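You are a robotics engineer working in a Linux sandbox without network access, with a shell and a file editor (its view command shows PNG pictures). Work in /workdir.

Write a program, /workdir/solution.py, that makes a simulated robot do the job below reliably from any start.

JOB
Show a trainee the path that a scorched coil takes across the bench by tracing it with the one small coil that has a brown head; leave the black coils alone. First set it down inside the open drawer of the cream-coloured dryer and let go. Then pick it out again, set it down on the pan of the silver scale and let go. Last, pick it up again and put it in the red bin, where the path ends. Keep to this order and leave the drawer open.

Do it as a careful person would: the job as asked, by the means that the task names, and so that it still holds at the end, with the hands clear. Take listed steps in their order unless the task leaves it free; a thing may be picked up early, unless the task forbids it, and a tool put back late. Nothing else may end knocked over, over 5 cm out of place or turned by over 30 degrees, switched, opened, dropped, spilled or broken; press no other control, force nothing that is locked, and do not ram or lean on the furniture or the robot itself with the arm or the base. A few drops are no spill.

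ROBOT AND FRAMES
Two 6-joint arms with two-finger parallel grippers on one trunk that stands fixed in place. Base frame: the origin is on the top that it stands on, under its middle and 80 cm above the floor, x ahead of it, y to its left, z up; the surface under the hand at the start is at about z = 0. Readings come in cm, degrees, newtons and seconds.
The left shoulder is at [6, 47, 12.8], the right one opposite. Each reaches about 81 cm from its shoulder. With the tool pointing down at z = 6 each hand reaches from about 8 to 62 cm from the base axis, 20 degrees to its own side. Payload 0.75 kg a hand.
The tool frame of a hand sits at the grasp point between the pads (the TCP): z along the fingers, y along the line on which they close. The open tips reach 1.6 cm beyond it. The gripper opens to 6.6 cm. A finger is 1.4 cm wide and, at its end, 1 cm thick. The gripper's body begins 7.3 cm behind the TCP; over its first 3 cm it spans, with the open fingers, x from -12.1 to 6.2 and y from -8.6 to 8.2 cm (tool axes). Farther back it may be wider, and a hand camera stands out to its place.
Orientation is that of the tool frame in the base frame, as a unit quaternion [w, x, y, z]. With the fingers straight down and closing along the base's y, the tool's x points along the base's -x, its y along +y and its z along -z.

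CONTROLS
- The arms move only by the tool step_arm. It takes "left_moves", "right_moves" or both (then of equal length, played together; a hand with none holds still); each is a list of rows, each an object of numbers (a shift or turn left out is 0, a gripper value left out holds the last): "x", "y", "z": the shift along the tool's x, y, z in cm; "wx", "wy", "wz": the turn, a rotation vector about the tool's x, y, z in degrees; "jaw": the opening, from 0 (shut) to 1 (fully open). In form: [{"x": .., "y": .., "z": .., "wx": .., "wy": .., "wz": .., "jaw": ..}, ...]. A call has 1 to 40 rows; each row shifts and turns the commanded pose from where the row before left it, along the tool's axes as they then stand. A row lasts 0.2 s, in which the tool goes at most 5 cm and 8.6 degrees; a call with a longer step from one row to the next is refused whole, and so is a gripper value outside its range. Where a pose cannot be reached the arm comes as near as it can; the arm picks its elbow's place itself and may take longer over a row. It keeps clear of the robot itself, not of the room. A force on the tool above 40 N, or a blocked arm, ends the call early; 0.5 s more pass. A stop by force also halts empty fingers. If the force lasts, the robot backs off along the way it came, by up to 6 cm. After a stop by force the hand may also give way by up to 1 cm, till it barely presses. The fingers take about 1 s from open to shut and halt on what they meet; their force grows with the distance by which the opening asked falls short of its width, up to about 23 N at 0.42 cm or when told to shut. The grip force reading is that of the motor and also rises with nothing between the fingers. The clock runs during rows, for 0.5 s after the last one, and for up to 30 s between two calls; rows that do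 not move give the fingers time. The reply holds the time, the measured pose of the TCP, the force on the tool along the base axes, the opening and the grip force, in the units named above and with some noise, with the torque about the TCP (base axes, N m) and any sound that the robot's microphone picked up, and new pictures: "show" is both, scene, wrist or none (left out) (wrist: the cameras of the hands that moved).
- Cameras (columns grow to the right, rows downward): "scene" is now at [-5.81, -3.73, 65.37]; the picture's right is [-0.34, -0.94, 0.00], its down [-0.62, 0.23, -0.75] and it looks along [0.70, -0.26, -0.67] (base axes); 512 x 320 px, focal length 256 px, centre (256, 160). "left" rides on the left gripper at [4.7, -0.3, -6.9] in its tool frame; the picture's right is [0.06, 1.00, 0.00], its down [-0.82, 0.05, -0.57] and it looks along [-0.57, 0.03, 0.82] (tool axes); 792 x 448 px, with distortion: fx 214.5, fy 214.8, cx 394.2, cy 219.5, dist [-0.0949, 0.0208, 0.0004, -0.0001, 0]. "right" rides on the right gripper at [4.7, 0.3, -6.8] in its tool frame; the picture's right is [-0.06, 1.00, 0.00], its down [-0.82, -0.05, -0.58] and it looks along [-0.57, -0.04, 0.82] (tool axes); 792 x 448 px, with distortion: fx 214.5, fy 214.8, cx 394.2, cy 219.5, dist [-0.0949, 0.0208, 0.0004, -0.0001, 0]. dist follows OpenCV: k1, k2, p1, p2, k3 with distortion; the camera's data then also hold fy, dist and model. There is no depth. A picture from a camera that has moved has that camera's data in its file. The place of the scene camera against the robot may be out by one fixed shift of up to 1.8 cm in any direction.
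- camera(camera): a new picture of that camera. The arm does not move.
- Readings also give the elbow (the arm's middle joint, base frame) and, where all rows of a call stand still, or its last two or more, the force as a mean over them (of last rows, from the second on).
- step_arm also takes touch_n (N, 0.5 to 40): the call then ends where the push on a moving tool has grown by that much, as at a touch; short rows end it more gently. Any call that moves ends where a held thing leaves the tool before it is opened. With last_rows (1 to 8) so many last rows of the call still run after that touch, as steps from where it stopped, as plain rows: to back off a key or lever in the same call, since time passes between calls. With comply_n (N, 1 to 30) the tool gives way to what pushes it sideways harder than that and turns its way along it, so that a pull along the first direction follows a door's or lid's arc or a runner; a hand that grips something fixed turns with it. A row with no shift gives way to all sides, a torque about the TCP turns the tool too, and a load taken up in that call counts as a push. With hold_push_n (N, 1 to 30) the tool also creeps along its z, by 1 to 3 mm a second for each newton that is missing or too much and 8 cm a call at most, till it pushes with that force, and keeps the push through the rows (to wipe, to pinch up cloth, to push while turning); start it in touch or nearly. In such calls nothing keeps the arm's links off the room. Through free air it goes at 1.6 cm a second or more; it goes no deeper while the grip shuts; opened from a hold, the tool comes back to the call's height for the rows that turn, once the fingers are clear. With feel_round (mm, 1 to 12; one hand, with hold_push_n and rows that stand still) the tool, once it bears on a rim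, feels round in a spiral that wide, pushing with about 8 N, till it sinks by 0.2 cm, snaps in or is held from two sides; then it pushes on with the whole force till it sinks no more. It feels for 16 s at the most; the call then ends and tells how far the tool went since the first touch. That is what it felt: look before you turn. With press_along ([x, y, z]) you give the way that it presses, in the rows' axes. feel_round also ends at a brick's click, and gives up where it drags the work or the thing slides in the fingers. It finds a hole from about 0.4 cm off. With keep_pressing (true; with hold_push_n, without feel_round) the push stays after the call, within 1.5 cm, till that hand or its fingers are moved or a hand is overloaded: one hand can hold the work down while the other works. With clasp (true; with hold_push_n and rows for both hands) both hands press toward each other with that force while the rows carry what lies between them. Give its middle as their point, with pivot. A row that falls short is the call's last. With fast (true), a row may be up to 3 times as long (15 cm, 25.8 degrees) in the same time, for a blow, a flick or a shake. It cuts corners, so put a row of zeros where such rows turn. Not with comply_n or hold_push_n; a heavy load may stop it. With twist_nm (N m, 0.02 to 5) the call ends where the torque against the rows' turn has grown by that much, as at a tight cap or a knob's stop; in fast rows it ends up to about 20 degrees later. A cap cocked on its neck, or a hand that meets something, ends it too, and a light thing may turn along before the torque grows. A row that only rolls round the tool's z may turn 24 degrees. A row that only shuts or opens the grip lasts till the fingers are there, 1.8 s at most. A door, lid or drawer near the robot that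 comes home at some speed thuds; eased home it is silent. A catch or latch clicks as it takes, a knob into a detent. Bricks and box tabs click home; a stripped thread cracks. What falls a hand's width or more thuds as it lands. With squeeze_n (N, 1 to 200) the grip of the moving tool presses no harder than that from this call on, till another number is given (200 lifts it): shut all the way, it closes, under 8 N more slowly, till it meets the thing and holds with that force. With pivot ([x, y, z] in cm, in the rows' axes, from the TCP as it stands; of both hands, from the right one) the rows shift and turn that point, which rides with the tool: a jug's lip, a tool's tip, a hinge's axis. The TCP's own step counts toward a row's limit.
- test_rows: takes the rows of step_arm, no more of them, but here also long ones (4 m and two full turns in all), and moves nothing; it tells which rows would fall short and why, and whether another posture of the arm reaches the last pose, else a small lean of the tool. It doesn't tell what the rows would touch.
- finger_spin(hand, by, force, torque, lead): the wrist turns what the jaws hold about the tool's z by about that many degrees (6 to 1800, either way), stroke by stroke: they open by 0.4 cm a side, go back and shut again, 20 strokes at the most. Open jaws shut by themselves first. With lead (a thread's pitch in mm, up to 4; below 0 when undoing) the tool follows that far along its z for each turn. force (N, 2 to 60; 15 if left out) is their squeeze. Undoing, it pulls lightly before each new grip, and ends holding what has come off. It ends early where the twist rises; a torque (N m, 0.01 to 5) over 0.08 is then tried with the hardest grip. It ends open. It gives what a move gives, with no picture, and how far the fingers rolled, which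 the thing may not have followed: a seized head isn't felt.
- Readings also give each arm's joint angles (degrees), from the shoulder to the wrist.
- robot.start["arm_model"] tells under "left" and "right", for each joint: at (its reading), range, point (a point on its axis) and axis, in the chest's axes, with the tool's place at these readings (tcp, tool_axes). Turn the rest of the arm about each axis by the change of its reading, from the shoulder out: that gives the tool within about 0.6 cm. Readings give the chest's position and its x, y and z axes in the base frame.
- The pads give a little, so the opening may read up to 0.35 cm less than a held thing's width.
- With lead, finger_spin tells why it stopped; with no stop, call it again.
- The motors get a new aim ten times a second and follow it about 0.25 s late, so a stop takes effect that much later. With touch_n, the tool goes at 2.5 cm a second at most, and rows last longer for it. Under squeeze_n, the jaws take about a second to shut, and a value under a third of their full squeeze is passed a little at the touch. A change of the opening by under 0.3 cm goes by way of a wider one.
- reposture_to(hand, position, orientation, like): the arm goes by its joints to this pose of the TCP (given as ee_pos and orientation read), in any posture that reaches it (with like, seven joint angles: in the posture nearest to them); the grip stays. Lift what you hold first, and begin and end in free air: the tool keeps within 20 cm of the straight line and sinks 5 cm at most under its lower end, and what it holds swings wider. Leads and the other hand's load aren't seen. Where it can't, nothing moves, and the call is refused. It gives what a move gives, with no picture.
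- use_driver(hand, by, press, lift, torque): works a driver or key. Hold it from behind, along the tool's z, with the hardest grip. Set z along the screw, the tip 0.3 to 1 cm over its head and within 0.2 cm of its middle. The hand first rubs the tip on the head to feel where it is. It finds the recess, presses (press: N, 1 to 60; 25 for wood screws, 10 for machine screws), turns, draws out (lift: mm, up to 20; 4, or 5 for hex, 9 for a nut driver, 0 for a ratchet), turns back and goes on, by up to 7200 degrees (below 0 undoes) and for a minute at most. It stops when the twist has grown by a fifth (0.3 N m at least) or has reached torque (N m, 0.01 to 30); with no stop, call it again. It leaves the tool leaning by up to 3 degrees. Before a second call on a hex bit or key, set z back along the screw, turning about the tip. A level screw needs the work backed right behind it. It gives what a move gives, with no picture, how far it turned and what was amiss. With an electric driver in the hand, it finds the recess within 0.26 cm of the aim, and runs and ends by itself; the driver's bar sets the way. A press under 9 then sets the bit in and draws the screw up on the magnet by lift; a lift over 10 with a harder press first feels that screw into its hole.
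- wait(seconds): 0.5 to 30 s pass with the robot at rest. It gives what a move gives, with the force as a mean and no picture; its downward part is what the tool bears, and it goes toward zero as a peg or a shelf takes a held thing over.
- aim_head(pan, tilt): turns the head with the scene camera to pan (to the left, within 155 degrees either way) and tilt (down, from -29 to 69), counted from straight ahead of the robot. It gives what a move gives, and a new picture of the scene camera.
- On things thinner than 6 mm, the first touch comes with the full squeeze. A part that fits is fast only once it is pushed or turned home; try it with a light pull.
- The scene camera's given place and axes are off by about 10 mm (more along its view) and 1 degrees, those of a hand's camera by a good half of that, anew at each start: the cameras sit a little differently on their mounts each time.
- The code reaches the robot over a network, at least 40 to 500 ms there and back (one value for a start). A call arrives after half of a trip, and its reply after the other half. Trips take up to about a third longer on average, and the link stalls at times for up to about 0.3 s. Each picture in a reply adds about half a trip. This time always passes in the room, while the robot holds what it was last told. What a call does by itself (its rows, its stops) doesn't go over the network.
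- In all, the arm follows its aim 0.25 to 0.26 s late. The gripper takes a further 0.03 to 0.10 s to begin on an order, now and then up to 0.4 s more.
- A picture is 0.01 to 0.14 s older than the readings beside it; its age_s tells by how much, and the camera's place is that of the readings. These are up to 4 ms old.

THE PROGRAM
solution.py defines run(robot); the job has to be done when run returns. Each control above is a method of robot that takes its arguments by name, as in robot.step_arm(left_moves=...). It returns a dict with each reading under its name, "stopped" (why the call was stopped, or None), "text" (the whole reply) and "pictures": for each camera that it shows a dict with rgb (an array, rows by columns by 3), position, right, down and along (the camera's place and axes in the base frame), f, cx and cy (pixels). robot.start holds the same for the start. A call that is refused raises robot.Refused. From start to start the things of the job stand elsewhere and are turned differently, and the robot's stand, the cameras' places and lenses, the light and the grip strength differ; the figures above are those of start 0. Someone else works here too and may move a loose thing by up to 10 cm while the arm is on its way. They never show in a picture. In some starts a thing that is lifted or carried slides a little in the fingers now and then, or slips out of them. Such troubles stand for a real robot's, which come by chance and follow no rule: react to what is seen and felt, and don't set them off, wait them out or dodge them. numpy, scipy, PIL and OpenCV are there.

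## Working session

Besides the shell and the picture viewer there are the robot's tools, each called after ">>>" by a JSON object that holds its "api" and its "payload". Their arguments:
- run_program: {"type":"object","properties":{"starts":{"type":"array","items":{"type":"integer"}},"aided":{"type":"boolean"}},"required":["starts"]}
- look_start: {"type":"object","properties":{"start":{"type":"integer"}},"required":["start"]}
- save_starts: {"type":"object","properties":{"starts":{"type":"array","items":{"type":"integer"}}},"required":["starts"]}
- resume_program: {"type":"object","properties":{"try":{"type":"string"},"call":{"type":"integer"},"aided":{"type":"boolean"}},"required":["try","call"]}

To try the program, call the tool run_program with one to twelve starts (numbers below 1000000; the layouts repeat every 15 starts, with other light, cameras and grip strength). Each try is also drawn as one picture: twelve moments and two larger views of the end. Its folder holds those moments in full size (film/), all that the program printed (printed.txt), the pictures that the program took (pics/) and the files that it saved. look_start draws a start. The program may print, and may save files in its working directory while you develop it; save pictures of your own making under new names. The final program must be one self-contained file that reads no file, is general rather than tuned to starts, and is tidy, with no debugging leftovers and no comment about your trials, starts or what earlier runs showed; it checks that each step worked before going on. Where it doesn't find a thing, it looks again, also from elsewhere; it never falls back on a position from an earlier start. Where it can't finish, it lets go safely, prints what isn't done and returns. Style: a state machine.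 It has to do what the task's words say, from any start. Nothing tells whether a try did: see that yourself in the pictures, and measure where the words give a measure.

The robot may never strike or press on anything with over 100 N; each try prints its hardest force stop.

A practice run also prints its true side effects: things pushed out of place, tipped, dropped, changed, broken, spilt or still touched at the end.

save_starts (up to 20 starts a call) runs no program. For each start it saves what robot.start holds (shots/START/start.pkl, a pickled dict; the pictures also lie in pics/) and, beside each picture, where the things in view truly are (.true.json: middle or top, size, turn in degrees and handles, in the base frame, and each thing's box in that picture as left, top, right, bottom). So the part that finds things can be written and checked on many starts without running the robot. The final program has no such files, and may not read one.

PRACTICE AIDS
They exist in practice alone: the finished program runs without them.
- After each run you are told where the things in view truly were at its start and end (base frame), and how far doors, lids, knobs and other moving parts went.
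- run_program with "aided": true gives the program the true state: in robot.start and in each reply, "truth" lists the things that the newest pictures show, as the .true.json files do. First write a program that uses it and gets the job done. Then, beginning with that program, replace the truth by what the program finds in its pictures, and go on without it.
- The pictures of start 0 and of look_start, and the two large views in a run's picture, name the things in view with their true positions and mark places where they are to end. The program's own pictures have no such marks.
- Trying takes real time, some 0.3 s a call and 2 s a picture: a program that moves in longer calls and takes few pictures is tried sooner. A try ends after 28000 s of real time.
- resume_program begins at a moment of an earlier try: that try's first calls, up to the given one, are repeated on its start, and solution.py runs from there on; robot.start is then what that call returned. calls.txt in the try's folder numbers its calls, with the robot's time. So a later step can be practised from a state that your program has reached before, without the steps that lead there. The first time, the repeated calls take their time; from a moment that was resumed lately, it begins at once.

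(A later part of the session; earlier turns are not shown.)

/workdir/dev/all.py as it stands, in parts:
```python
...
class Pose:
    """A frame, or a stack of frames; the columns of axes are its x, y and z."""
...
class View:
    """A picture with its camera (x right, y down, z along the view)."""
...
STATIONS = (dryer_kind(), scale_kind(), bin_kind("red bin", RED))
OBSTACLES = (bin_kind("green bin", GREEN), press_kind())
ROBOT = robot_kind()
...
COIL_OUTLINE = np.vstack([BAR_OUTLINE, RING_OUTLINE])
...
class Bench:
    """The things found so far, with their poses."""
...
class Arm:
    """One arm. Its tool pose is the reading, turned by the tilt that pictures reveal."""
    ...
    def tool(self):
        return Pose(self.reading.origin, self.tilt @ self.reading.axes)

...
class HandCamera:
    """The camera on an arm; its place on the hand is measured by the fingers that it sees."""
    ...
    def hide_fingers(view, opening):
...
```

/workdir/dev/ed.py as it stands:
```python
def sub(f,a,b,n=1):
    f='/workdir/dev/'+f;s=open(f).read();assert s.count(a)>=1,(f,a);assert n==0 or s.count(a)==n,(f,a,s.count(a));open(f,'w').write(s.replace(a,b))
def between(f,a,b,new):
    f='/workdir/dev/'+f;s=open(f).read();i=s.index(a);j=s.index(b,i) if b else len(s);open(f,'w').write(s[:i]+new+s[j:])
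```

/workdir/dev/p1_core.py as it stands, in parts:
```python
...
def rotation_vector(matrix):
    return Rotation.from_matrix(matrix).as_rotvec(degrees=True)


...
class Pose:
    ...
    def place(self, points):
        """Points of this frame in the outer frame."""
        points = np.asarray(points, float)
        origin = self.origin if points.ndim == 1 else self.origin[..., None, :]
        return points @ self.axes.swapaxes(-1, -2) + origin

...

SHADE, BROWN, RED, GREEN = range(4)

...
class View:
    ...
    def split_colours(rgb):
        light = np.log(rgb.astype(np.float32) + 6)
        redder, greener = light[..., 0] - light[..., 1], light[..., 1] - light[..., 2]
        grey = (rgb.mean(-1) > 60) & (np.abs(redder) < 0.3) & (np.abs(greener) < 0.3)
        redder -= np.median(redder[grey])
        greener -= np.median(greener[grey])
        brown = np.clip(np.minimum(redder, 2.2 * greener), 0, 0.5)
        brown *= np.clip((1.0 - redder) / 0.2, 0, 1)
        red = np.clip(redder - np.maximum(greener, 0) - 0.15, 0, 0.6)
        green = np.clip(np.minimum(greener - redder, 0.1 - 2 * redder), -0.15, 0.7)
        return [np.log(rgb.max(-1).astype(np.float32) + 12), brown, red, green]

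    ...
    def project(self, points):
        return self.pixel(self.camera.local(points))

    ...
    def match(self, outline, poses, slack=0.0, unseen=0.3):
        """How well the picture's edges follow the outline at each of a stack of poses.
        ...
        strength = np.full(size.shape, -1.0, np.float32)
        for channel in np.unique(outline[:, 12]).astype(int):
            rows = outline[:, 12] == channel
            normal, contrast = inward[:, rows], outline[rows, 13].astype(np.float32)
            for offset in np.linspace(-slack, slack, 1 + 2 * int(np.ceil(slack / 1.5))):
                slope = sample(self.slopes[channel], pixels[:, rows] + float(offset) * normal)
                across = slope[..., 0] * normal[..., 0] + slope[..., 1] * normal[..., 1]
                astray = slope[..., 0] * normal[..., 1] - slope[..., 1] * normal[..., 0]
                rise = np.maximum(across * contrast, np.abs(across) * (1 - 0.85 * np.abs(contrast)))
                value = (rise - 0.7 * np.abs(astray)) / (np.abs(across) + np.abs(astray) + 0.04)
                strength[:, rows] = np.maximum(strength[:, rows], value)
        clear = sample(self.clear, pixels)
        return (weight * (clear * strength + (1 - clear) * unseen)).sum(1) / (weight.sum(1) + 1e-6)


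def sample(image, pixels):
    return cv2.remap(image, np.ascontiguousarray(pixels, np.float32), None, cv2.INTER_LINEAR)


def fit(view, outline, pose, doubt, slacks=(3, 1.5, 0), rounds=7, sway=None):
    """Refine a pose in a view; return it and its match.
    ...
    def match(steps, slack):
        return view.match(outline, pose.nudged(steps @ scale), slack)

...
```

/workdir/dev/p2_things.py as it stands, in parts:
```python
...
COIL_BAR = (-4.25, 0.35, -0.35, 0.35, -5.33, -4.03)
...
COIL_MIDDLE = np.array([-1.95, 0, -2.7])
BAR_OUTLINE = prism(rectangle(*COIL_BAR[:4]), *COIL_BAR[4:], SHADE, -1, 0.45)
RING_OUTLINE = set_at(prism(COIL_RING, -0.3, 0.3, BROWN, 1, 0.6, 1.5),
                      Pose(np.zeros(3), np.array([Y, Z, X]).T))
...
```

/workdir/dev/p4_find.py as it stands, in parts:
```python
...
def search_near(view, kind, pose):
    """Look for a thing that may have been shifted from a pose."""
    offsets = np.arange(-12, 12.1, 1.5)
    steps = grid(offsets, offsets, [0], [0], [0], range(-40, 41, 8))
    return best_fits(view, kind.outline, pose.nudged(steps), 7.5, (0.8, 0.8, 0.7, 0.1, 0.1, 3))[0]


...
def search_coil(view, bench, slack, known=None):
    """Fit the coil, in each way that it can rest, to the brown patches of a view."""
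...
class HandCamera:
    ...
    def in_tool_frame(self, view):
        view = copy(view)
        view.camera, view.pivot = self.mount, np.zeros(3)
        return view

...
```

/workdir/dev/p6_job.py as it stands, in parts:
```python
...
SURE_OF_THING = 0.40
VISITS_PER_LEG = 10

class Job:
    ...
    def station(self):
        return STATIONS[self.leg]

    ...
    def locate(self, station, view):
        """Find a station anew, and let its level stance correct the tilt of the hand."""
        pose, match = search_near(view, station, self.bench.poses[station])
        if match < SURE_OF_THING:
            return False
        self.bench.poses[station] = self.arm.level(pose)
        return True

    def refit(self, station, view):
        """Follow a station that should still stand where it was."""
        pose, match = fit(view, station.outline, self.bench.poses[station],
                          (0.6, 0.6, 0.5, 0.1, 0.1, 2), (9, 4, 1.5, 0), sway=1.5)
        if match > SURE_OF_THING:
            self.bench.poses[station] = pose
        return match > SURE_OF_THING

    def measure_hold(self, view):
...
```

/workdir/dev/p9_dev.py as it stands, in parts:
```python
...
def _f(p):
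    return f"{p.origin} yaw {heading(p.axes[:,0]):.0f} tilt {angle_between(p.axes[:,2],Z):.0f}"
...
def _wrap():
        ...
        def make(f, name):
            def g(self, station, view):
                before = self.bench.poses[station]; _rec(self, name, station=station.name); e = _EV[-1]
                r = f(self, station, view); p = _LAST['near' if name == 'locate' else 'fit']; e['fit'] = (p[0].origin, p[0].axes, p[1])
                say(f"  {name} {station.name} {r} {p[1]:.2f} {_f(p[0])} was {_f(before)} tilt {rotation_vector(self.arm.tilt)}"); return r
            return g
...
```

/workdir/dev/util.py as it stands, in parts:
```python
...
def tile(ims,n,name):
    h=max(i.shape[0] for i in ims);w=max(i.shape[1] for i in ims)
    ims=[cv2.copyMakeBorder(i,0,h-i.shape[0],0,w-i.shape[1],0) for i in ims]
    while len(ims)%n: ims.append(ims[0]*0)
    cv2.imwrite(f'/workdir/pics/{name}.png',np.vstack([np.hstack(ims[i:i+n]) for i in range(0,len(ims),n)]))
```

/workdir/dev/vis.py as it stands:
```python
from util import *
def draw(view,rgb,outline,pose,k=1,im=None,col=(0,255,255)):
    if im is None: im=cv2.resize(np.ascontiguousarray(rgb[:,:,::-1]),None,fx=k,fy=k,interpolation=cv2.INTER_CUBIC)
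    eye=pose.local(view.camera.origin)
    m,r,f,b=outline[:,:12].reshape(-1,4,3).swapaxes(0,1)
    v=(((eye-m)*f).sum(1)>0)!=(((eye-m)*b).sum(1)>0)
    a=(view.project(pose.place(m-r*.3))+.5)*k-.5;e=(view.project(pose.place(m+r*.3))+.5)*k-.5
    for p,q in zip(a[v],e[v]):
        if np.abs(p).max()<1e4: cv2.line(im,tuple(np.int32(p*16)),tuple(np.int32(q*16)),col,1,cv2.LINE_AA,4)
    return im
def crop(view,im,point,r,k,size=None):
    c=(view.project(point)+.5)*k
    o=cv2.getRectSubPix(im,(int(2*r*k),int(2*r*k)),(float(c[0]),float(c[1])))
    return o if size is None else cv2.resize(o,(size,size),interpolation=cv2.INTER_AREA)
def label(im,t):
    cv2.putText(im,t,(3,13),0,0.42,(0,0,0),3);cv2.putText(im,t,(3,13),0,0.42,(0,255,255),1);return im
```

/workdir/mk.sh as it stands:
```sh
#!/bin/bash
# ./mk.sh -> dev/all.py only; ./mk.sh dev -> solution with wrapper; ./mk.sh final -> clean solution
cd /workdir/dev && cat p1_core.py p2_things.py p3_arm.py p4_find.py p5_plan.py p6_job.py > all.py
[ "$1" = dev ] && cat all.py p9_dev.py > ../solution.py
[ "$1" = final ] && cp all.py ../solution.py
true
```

```bash
cd /workdir && head -70 runs/008_start0/trace.txt | cut -c1-230
```

```text
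== clear_view leg 0 t 0.0 stance [ 25.3  27.9  28.4 -25.3  -0.    0.5] op 6.59 TRUE [29.2, -22.0, 3.4] 73.0 0
      step n=15 t 4.1 at [ 40.7 -47.   42.3] err [-0.29, 0.04, 0.27] rot [ 0.5 -0.3  0.1] F [-1.4, 1.2, 0.7] op 6.59  
== survey leg 0 t 4.1 stance [  0.1  34.7  42.3  -0.2   0.4 -45.3] op 6.59 TRUE [29.2, -22.0, 3.4] 73.0 0
  search dryer's drawer 0.63 [ 34.4 -47.4  -0.4] yaw -1 tilt 0
  search dryer's drawer 0.54 [ 33.2 -47.9  -0.8] yaw -1 tilt 0
  search scale 0.54 [ 59.5 -24.1   0.1] yaw 0 tilt 1
  search scale 0.54 [ 58.5 -24.3  -0.6] yaw -0 tilt 0
  search red bin 0.76 [46.6  2.  -0.4] yaw -138 tilt 1
  search red bin 0.76 [45.2  1.6 -0.5] yaw 42 tilt 1
  search green bin 0.68 [75.8  1.7 -2.1] yaw 89 tilt 1
  search green bin 0.64 [72.7  0.9 -0.6] yaw -90 tilt 0
  search press 0.59 [28.7 19.5 -0.1] yaw -0 tilt 1
  search press 0.56 [27.4 19.  -0.3] yaw 1 tilt 1
  search_coil ['0.61', '0.39', '0.36'] [ 28.7 -18.6   5.5] yaw 78 tilt 3 [ 28.4 -20.5   3.4] 
  search_coil ['0.67', '0.40'] [ 27.6 -19.    5.1] yaw 75 tilt 2 [ 27.1 -20.8   3.1] 
== find_coil leg 0 t 4.1 stance [  0.1  34.7  42.3  -0.2   0.4 -45.3] op 6.59 TRUE [29.2, -22.0, 3.4] 73.0 0
  hold 0.6 3.8000000000000003 cost 0.9 [ 52.9  35.3   6.3 -68.4 -18.6  -7.4] -> 0.0 [  3.   28.1   8.8  -3.6  -0.9 -20.3]
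  vantage [ 55.9  31.2  17.3 -51.4 -15.6 -12.5]
      step n=15 t 28.8 at [ 23.7 -21.2  17.7] err [0.17, -0.07, 0.36] rot [ 0.2 -0.3 -0.3] F [1.6, 0.4, 5.3] op 6.59  
      step n=1 t 29.6 at [ 23.6 -21.2  17.7] err [0.12, -0.09, 0.31] rot [ 0.2 -0.3 -0.2] F [0.1, 0.5, 5.5] op 6.59  
  search_coil ['0.66', '0.33', '0.26'] [ 29.9 -20.4   5.3] yaw 71 tilt 1 [ 29.2 -22.3   3.3] TRUE [29.2, -22.0, 3.4] 73.0 0
  refit dryer's drawer False 0.33 [ 34.7 -47.6   0.5] yaw -0 tilt 2 was [ 34.4 -47.4  -0.4] yaw -1 tilt 0 tilt [0. 0. 0.]
== check leg 0 t 29.6 stance [ 55.7  31.2  17.7 -51.4 -15.7 -12.8] op 6.59 TRUE [29.2, -22.0, 3.4] 73.0 0
== approach leg 0 t 29.6 stance [ 55.7  31.2  17.7 -51.4 -15.7 -12.8] op 6.59 TRUE [29.2, -22.0, 3.4] 73.0 0
  hold 0.6 3.8000000000000003 cost 0.9 [ 48.5  35.6   6.3 -68.  -18.5  -7.5] -> 0.0 [  3.   28.1   8.8  -3.6  -0.9 -20.3]
      step n=2 t 36.4 at [ 23.6 -21.2  17.5] err [0.08, -0.09, 0.16] rot [ 0.2 -0.3 -0.2] F [0.1, 0.9, 3.8] op 3.78  
      step n=5 t 38.3 at [ 27.3 -19.9  12.9] err [-0.17, -0.32, -0.04] rot [-0.3 -0.   0.3] F [-5.2, -8.5, -2.0] op 3.78  
      step n=1 t 39.1 at [ 27.3 -19.9  12.9] err [-0.15, -0.3, -0.04] rot [-0.3 -0.   0.3] F [-5.0, -7.9, -0.7] op 3.78  
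  search_coil ['0.67', '0.28'] [ 29.7 -20.4   5.6] yaw 72 tilt 2 [ 29.1 -22.2   3.6] TRUE [29.2, -22.0, 3.4] 73.0 0
      step n=2 t 43.0 at [ 27.9 -19.7  11.7] err [-0.04, 0.03, 0.37] rot [-0.  -0.2 -0.1] F [-1.8, 1.8, 5.4] op 3.78  
      step n=1 t 43.8 at [ 27.9 -19.7  11.6] err [-0.04, 0.02, 0.33] rot [-0.  -0.2 -0.1] F [-0.7, 1.6, 5.2] op 3.78  
  search_coil ['0.65'] [ 29.8 -20.5   5.5] yaw 72 tilt 1 [ 29.2 -22.3   3.4] TRUE [29.2, -22.0, 3.4] 73.0 0
      step n=3 t 47.9 at [ 29.1 -20.1   8. ] err [0.06, 0.16, 0.45] rot [ 0.2 -0.5 -0.1] F [-0.4, 1.4, 5.7] op 3.78  
      step n=1 t 48.7 at [ 29.2 -20.1   7.9] err [0.07, 0.15, 0.41] rot [ 0.1 -0.5 -0.1] F [-1.5, 1.7, 5.8] op 3.78  
  search_coil ['0.66', '0.40'] [ 30.  -20.4   5.5] yaw 71 tilt 1 [ 29.3 -22.2   3.5] TRUE [29.2, -22.0, 3.4] 73.0 0
      step n=2 t 52.1 at [ 29.7 -20.3   6.5] err [0.08, 0.15, 0.43] rot [ 0.3 -0.6  0.1] F [0.4, 1.8, 5.1] op 3.78  
== grasp leg 0 t 52.1 stance [ 48.5  35.7   6.5 -67.3 -17.4  -8.6] op 3.78 TRUE [29.2, -22.0, 3.4] 73.0 0
      step n=1 t 53.0 at [ 29.6 -20.3   6.4] err [0.06, 0.15, 0.36] rot [ 0.3 -0.6  0.2] F [-0.5, 0.8, 5.2] op 3.78  
  search_coil ['0.65', '0.40'] [ 29.9 -20.3   5.6] yaw 70 tilt 1 [ 29.3 -22.1   3.6] TRUE [29.2, -22.0, 3.4] 73.0 0
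      step n=2 t 58.1 at [ 29.7 -20.4   6.3] err [0.14, 0.02, 0.23] rot [ 0.1 -0.5  0.2] F [-1.9, -0.8, 4.6] op 0.58  
      step n=4 t 59.5 at [ 29.6 -20.7  10.1] err [-0.01, -0.32, -0.95] rot [-1.5  0.4 -0.1] F [0.9, 0.5, -8.4] op 0.58  
== carry leg 0 t 59.5 stance [ 48.1  35.3  10.1 -66.8 -17.8  -6.7] op 0.58 TRUE [29.0, -22.5, 7.2] 74.0 2
  vantage [ -1.1  24.8  19.3   0.5   0.5 -20.1]
      step n=15 t 63.6 at [ 31.  -47.5  19.2] err [0.17, -0.01, -0.04] rot [0.2 0.4 0. ] F [8.8, 1.3, 2.4] op 0.58  
      step n=1 t 64.4 at [ 30.9 -47.5  19.2] err [0.14, -0.02, -0.06] rot [0.3 0.4 0.1] F [9.3, 0.8, 2.5] op 0.58  
  held 0.32 [0.1 0.  0.8] was [-0.   0.   0.9] turn [ 0.3 -9.9 -0.5] now [ 31.3 -47.5  18.4] yaw 90 tilt 1 TRUE [31.0, -49.6, 16.4] 91.0 1
  locate dryer's drawer True 0.43 [ 35.3 -48.8  -0.1] yaw -3 tilt 2 was [ 34.4 -47.4  -0.4] yaw -1 tilt 0 tilt [-1.9 -0.4  0. ]
== set_down leg 0 t 64.4 stance [ -1.1  25.   19.2   0.9  -0.9 -20.1] op 0.58 TRUE [31.0, -49.6, 16.4] 91.0 1
      step n=4 t 70.0 at [ 35.1 -47.4  15.4] err [-0.07, 0.01, 0.24] rot [ 0.2 -0.3 -0.1] F [-1.0, -1.2, 3.9] op 0.58  
      step n=1 t 70.8 at [ 35.2 -47.4  15.4] err [-0.03, 0.01, 0.24] rot [ 0.2 -0.4 -0.1] F [-2.1, -0.8, 3.6] op 0.58  
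  held 0.32 [ 0.  -0.   0.9] was [-0.   0.   0.9] turn [ 0.1 -0.2  0.4] now [ 35.5 -47.5  14.6] yaw 87 tilt 1 TRUE [35.1, -49.4, 12.5] 89.0 1
  refit dryer's drawer False 0.36 [ 35.6 -49.3   0.2] yaw -3 tilt 2 was [ 35.4 -49.4  -0. ] yaw -3 tilt 0 tilt [-1.9 -0.4  0. ]
== carry leg 0 t 70.8 stance [ -0.9  29.2  15.4  -2.1  -0.5 -20.2] op 0.58 TRUE [35.1, -49.4, 12.5] 89.0 1
  vantage [ -4.9  26.   19.7   2.1   0.7 -19.8]
      step n=3 t 74.0 at [ 31.8 -49.3  19. ] err [-0.03, -0.02, -0.7] rot [ 0.5  0.8 -0. ] F [2.3, 1.3, -6.9] op 0.58  
      step n=1 t 74.8 at [ 31.8 -49.3  19.1] err [-0.05, -0.04, -0.65] rot [ 0.5  0.8 -0. ] F [2.2, 2.5, -7.4] op 0.58  
  held 0.34 [ 0.1 -0.   1. ] was [-0.   0.   0.9] turn [ 0.3 -9.7  0.1] now [ 32.1 -49.3  18.3] yaw 87 tilt 1 TRUE [31.7, -51.3, 16.2] 89.0 2
  locate dryer's drawer True 0.41 [ 35.4 -49.4  -0. ] yaw -3 tilt 1 was [ 35.4 -49.4  -0. ] yaw -3 tilt 0 tilt [-2.4 -0.5  0. ]
== set_down leg 0 t 74.8 stance [ -5.   25.9  19.1   2.2   0.7 -19.1] op 0.58 TRUE [31.7, -51.3, 16.2] 89.0 2
      step n=4 t 79.8 at [ 35.3 -47.7  15.6] err [0.0, -0.12, 0.47] rot [ 0.4 -0.7  0. ] F [0.6, -1.2, 5.5] op 0.58  
      step n=1 t 80.6 at [ 35.2 -47.7  15.5] err [-0.05, -0.08, 0.36] rot [ 0.4 -0.6  0. ] F [0.8, -2.2, 5.3] op 0.58  
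  held 0.17 [0. 0. 1.] was [-0.   0.   0.9] turn [ 0.1 -5.2 -0.3] now [ 35.5 -47.7  14.7] yaw 87 tilt 1 TRUE [35.2, -49.6, 12.6] 89.0 1
  refit dryer's drawer False 0.36 [ 35.6 -49.4   0.3] yaw -3 tilt 2 was [ 35.5 -49.5  -0. ] yaw -3 tilt 0 tilt [-2.4 -0.5  0. ]
== carry leg 0 t 80.6 stance [ -1.3  29.2  15.5  -1.4  -0.1 -20.4] op 0.58 TRUE [35.2, -49.6, 12.6] 89.0 1
  vantage [ -5.2  26.   19.7   2.5   0.9 -19.8]
      step n=3 t 83.7 at [ 31.9 -49.3  19.1] err [-0.07, 0.08, -0.6] rot [ 0.7  0.7 -0. ] F [2.1, 2.4, -6.7] op 0.58  
      step n=1 t 84.5 at [ 31.8 -49.3  19.2] err [-0.1, 0.07, -0.55] rot [0.8 0.7 0.1] F [3.4, 1.9, -5.9] op 0.58  
  held 0.34 [0.2 0.  0.6] was [-0.   0.   0.9] turn [  0.2 -10.6  -0.4] now [ 32.1 -49.3  18.4] yaw 87 tilt 1 TRUE [31.7, -51.3, 16.3] 89.0 2
  locate dryer's drawer True 0.41 [ 35.6 -49.5   0. ] yaw -3 tilt 0 was [ 35.5 -49.5  -0. ] yaw -3 tilt 0 tilt [-2.3 -0.4  0. ]
== set_down leg 0 t 84.5 stance [ -5.1  25.9  19.2   2.3   1.6 -18.9] op 0.58 TRUE [31.7, -51.3, 16.3] 89.0 2
```

```bash
cd /workdir && cat > dev/ev.py <<'E'
import sys,time;sys.path.insert(0,'/workdir/dev')
from vis import *
from all import *
from util import tile
np.set_printoptions(precision=1,suppress=True,linewidth=170)
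KINDS={k.name:k for k in (*STATIONS,*OBSTACLES,ROBOT)}
class R: pass
def load(run): return pickle.load(open(glob.glob(f'/workdir/runs/{run}*/log.pkl')[0] if '_' not in run else f'/workdir/runs/{run}/log.pkl','rb'))
def setup(e):
    r=R();r.start=e['reply'];arm=Arm(r,'right');arm.tilt=e['tilt']
    cam=HandCamera.__new__(HandCamera);cam.arm=arm;cam.mount=Pose(*e['mount'])
    v=View(e['reply']['pictures']['right']);v.camera=cam.mount;cam.hide_fingers(v,arm.opening)
    v.camera,v.pivot,v.sway=arm.tool@cam.mount,arm.tool.origin,3.
    B=Bench();B.poses.update({KINDS[k]:Pose(*p) for k,p in e['bench'].items()})
    return arm,cam,v,B,e['reply']['pictures']['right']['rgb']
def show(e,k=1,gain=1):
    arm,cam,v,B,rgb=setup(e);rgb=np.uint8(np.clip(rgb*float(gain),0,255));im=None;t=e['what']
    if e['what']=='coil':
        for i,f in enumerate(e['fits'][:1]): im=draw(v,rgb,COIL_OUTLINE,Pose(*f[:2]),k,im)
        t+=' '+' '.join(f'{f[2]:.2f}' for f in e['fits'])
    elif e['what']=='held':
        im=draw(v,rgb,COIL_OUTLINE,arm.tool@Pose(*e['fit'][:2]),k);t+=f" {e['fit'][2]:.2f}"
    else:
        im=draw(v,rgb,KINDS[e['station']].outline,Pose(*e['fit'][:2]),k);t+=f" {e['fit'][2]:.2f}"
    if im is None: im=cv2.resize(rgb[:,:,::-1],None,fx=k,fy=k)
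    return label(im,f"t{e['reply']['time']} "+t)
if __name__=='__main__':
    L=load(sys.argv[1]);E=L['events']
    if len(sys.argv)==2:
        for i,e in enumerate(E): print(i,e['what'],e['reply']['time'])
    else:
        idx=[int(a) for a in sys.argv[2:]]
        tile([show(E[i]) for i in idx],2,'m1')
E
python dev/ev.py 008 | head -14 | paste -s; python dev/ev.py 008 0 5 6 7 8 9
```

```text
0 coil 29.6	1 refit 29.6	2 coil 39.1	3 coil 43.8	4 coil 48.7	5 coil 53.0	6 held 64.4	7 locate 64.4	8 held 70.8	9 refit 70.8	10 held 74.8	11 locate 74.8	12 held 80.6	13 refit 80.6
```

View /workdir/pics/m1.png

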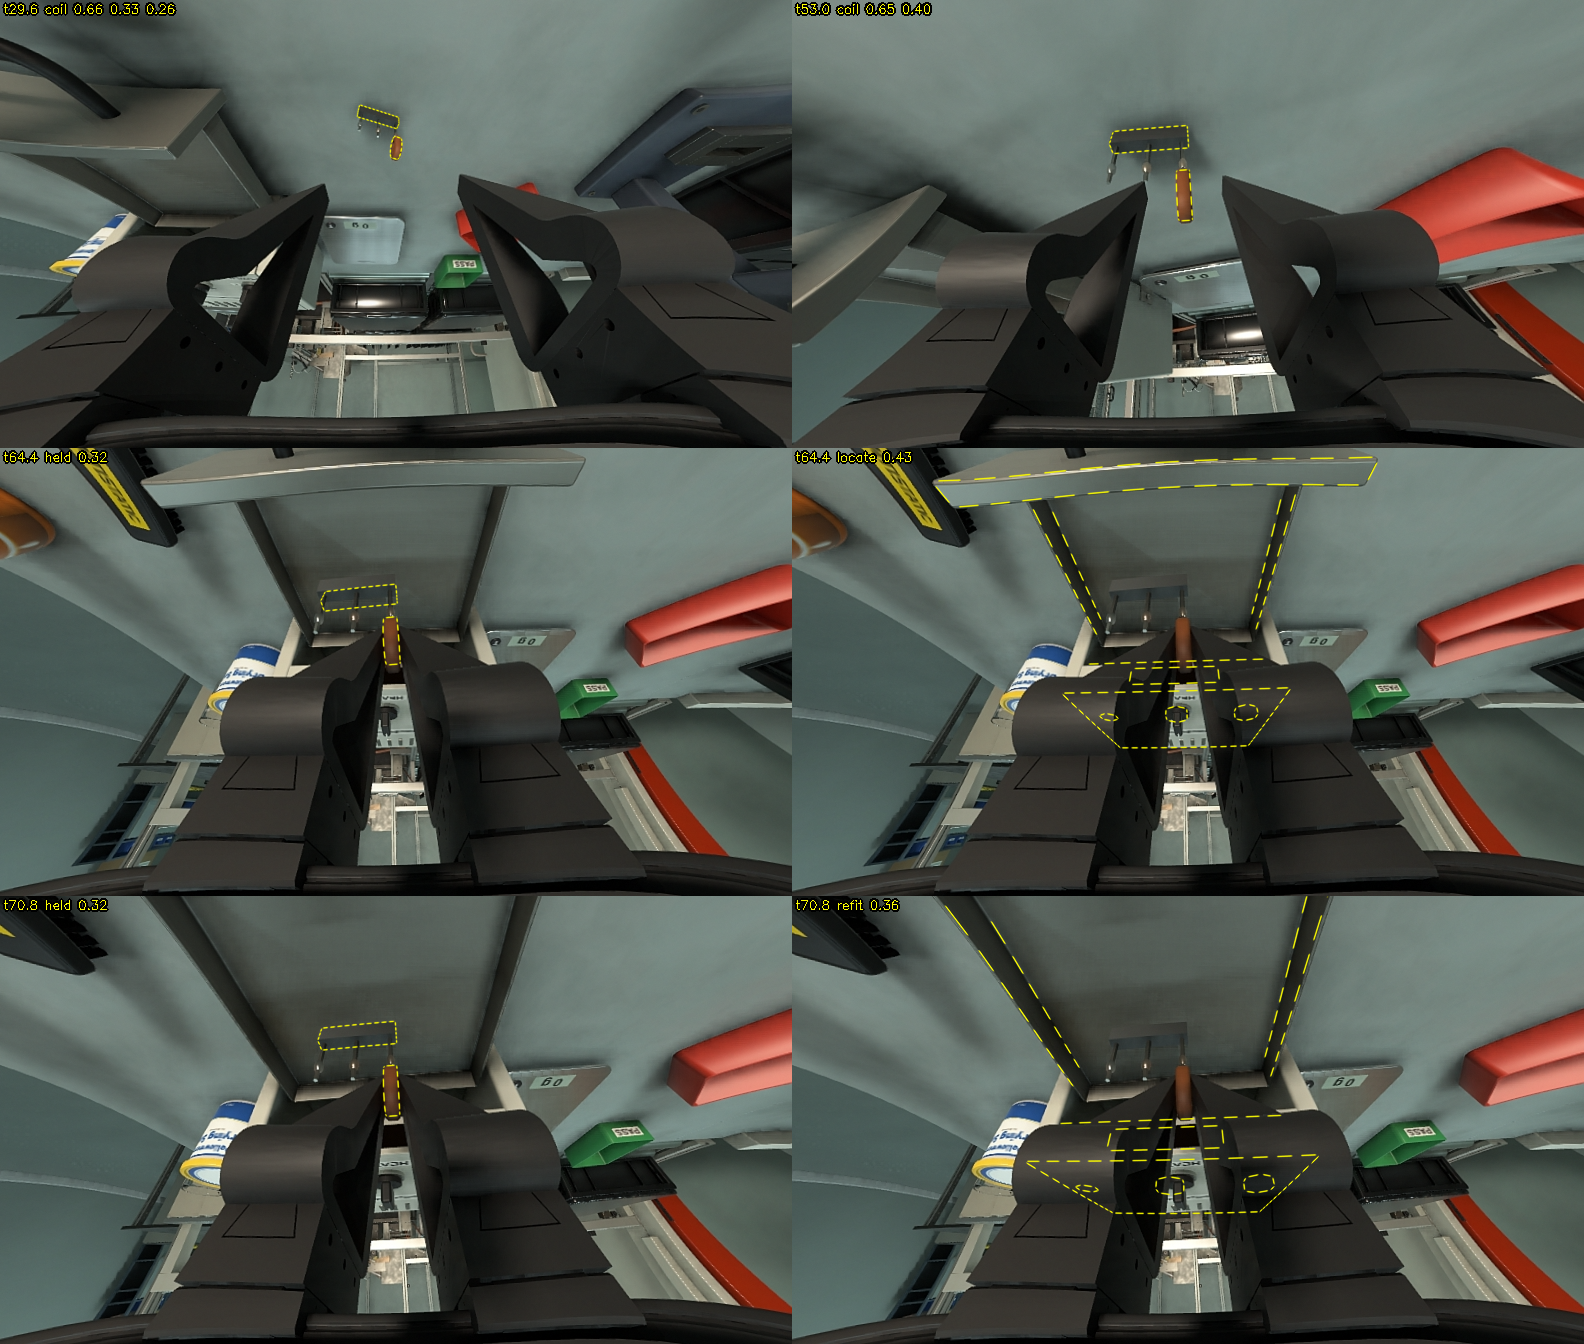

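```bash
cd /workdir && cat > t17.py <<'E'
import sys;sys.path.insert(0,'dev')
from ev import *
E=load('008')['events'];ims=[]
for i in(0,3,5,6,8,12):
    e=E[i];arm,cam,v,B,rgb=setup(e)
    po=Pose(*e['fits'][0][:2]) if e['what']=='coil' else arm.tool@Pose(*e['known'])
    im=cv2.resize(np.uint8(np.clip(rgb[:,:,::-1]*1.7,0,255)),None,fx=4,fy=4,interpolation=cv2.INTER_CUBIC)
    for x in(0,-1.95,-3.9):
        for z in np.arange(-4,-0.9,1):
            q=(v.project(po.place([x-.35,0,z]))+.5)*4-.5;cv2.circle(im,tuple(np.int32(q)),1,(0,255,255),-1)
    ims.append(crop(v,im,po.place(COIL_MIDDLE),62,4))
tile(ims,3,'m1')
E
python t17.py
```

```text
(no output)
```

View /workdir/pics/m1.png

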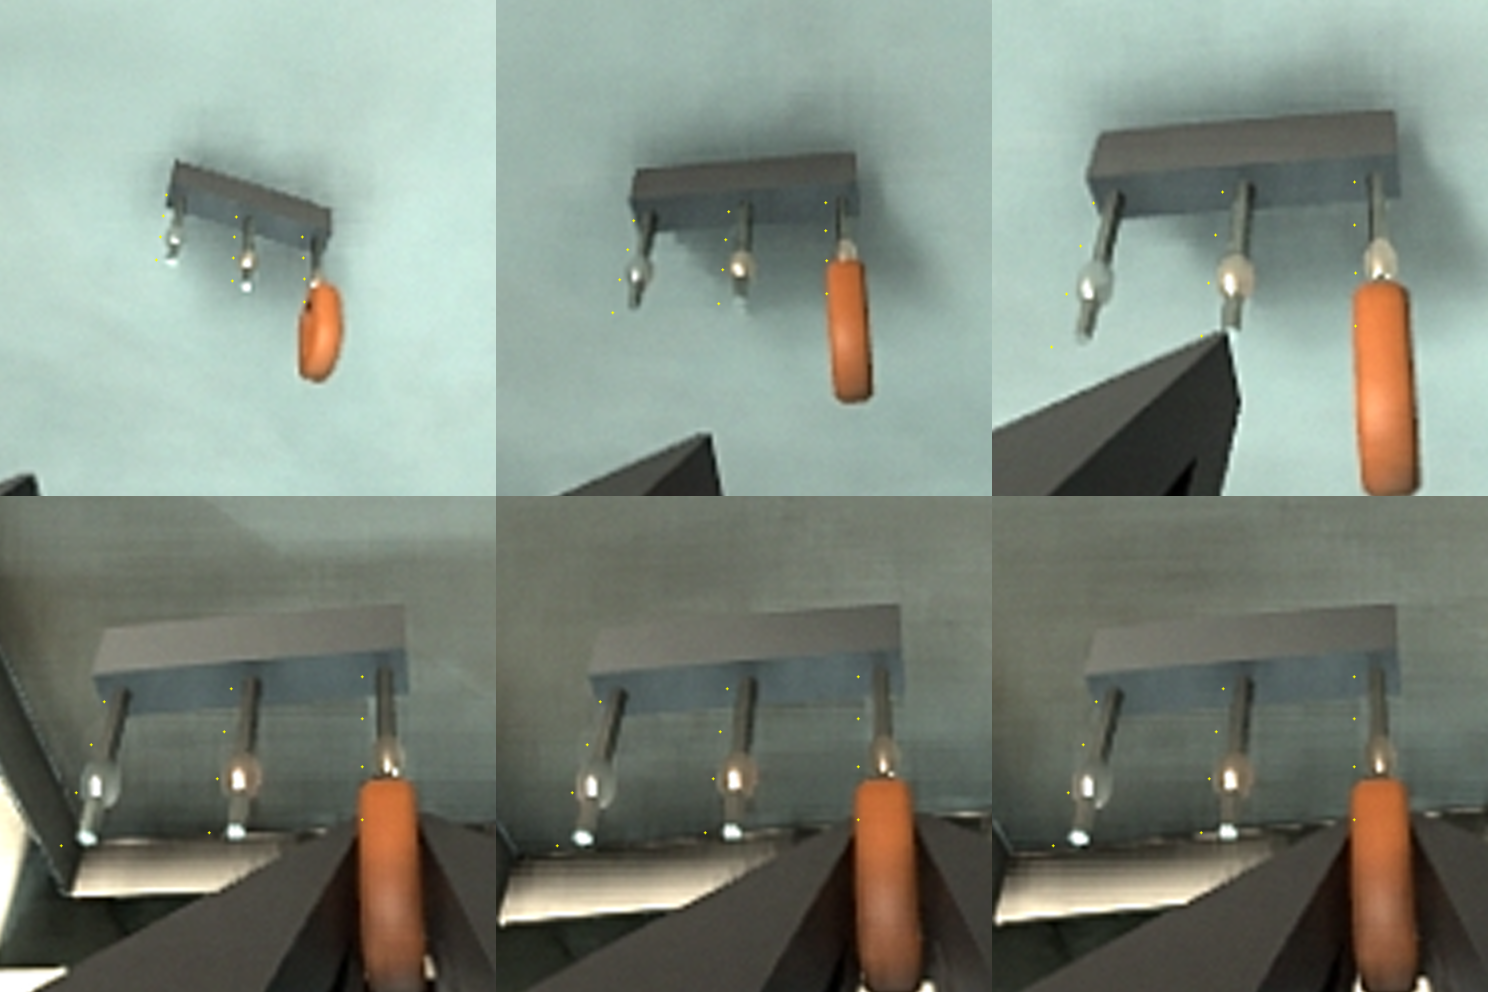

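```bash
cd /workdir && PYTHONPATH=dev python - <<'E'
from ed import *
sub('p1_core.py','SHADE, BROWN, RED, GREEN = range(4)','SHADE, BROWN, RED, GREEN, SLATE = range(5)')
sub('p1_core.py','''        return [np.log(rgb.max(-1).astype(np.float32) + 12), brown, red, green]''','''        shade = np.log(rgb.max(-1).astype(np.float32) + 12)
        slate = np.clip(redder - greener, -0.2, 0.35) - shade
        return [shade, brown, red, green, slate]''')
sub('p1_core.py','''

def sample(image, pixels):''','''
    def support(self, outline, pose):
        """The match of just the visible part of an outline, lowered where that part is small."""
        blind, seeing = (self.match(outline, pose[None], unseen=value)[0] for value in (0, 1))
        return blind / (1.05 - (seeing - blind))


def sample(image, pixels):''')
sub('p2_things.py','*COIL_BAR[4:], SHADE, -1, 0.45)','*COIL_BAR[4:], SLATE, 1, 0.45)')
sub('p6_job.py','''        pose, match = search_near(view, station, self.bench.poses[station])
        if match < SURE_OF_THING:''','''        pose, _ = search_near(view, station, self.bench.poses[station])
        if view.support(station.outline, pose) < SURE_OF_THING:''')
sub('p6_job.py','''        pose, match = fit(view, station.outline, self.bench.poses[station],
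                          (0.6, 0.6, 0.5, 0.1, 0.1, 2), (9, 4, 1.5, 0), sway=1.5)
        if match > SURE_OF_THING:
            self.bench.poses[station] = pose
        return match > SURE_OF_THING
''','''        pose, _ = fit(view, station.outline, self.bench.poses[station],
                      (0.6, 0.6, 0.5, 0.1, 0.1, 2), (9, 4, 1.5, 0), sway=1.5)
        if view.support(station.outline, pose) < SURE_OF_THING:
            return False
        self.bench.poses[station] = pose
        return True
''')
sub('p9_dev.py','''{r} {p[1]:.2f} {_f(p[0])} was''','''{r} {p[1]:.2f} sup {view.support(station.outline,p[0]):.2f} {_f(p[0])} was''')
E
./mk.sh dev; cat > t18.py <<'E'
import sys;sys.path.insert(0,'dev')
from ev import *
E=load('008')['events']
for i,e in enumerate(E[:14]):
    arm,cam,v,B,rgb=setup(e)
    if e['what']=='held':
        tv=cam.in_tool_frame(v);b=Pose(*e['known']);p,m=fit(tv,COIL_OUTLINE,b,(0.4,0.05,0.5,1,8,1),(9,4,1.5,0),sway=0)
        print(i,'held',round(m,2),[round(tv.support(o,p),2) for o in(BAR_OUTLINE,RING_OUTLINE)],p.origin,rotation_vector(p.axes@b.axes.T))
    elif e['what']=='coil':
        F=search_coil(v,B,4.5,Pose(*e['known']));print(i,[round(m,2) for _,m in F],[round(v.support(o,F[0][0]),2) for o in(BAR_OUTLINE,RING_OUTLINE)])
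    else: print(i,e['what'],round(v.support(KINDS[e['station']].outline,Pose(*e['fit'][:2])),2))
E
python t18.py
```

```text
0 [0.66, 0.35, 0.29] [np.float64(0.61), np.float64(0.65)]
1 refit 0.33
2 [0.67, 0.33] [np.float64(0.6), np.float64(0.68)]
3 [0.65] [np.float64(0.56), np.float64(0.67)]
4 [0.67, 0.43] [np.float64(0.61), np.float64(0.66)]
5 [0.65, 0.43] [np.float64(0.59), np.float64(0.66)]
6 held 0.21 [np.float64(0.06), np.float64(0.47)] [-0.  0.  1.] [ 0.3 -5.4  0.3]
7 locate 0.59
8 held 0.31 [np.float64(0.28), np.float64(0.3)] [0.1 0.  0.5] [-0.7  0.1  0.1]
9 refit 0.49
10 held 0.31 [np.float64(0.26), np.float64(0.43)] [0.2 0.  0.8] [  0.3 -10.2   0.2]
11 locate 0.59
12 held 0.2 [np.float64(0.06), np.float64(0.39)] [-0.   0.   1.1] [-0.6 -3.3 -1.2]
13 refit 0.46
```

```bash
cd /workdir && cat > t19.py <<'E'
import sys;sys.path.insert(0,'dev')
from ev import *
E=load('008')['events'];ims=[]
for i in(3,6,12):
    e=E[i];arm,cam,v,B,rgb=setup(e)
    po=Pose(*e['fits'][0][:2]) if e['what']=='coil' else arm.tool@Pose(*e['known'])
    l=np.log(rgb.astype(np.float32)+6);r,g=l[...,0]-l[...,1],l[...,1]-l[...,2]
    for ch in(v.channels[0],r,g,r-g):
        c=crop(v,cv2.resize(ch,None,fx=3,fy=3,interpolation=cv2.INTER_NEAREST),po.place(COIL_MIDDLE),62,3)
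        c=np.uint8(np.clip(128+(c-np.median(c))*400,0,255));ims.append(np.dstack([c]*3))
tile(ims,4,'m1')
E
python t19.py
```

```text
(no output)
```

View /workdir/pics/m1.png

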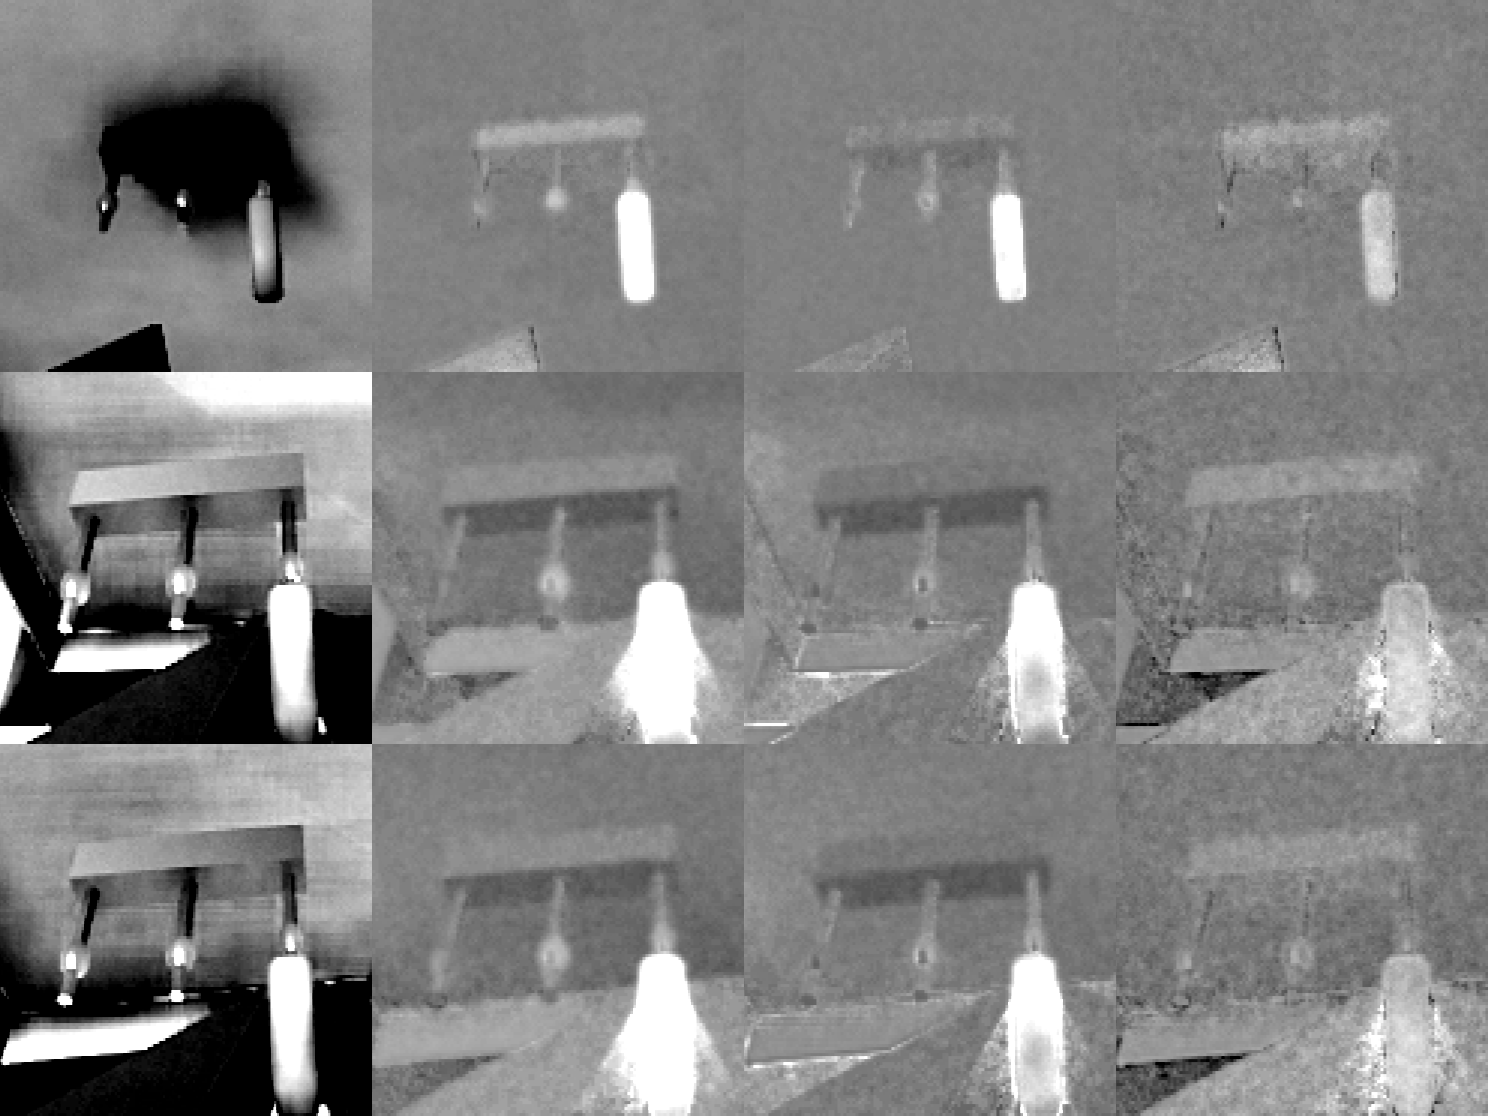

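```bash
cd /workdir && PYTHONPATH=dev python - <<'E'
from ed import *
sub('p1_core.py','SHADE, BROWN, RED, GREEN, SLATE = range(5)','SHADE, BROWN, RED, GREEN = range(4)')
sub('p1_core.py','''        shade = np.log(rgb.max(-1).astype(np.float32) + 12)
        slate = np.clip(redder - greener, -0.2, 0.35) - shade
        return [shade, brown, red, green, slate]''','''        return [np.log(rgb.max(-1).astype(np.float32) + 12), brown, red, green]''')
sub('p2_things.py','*COIL_BAR[4:], SLATE, 1, 0.45)','*COIL_BAR[4:], SHADE, -1, 0.45)')
sub('p1_core.py','''                rise = np.maximum(across * contrast, np.abs(across) * (1 - 0.85 * np.abs(contrast)))
''','''                rise = np.abs(across) + 0.85 * np.minimum(across * contrast, 0)
''')
sub('p6_job.py','VISITS_PER_LEG = 10','VISITS_PER_LEG = 5')
E
./mk.sh dev
```

```text
(no output)
```

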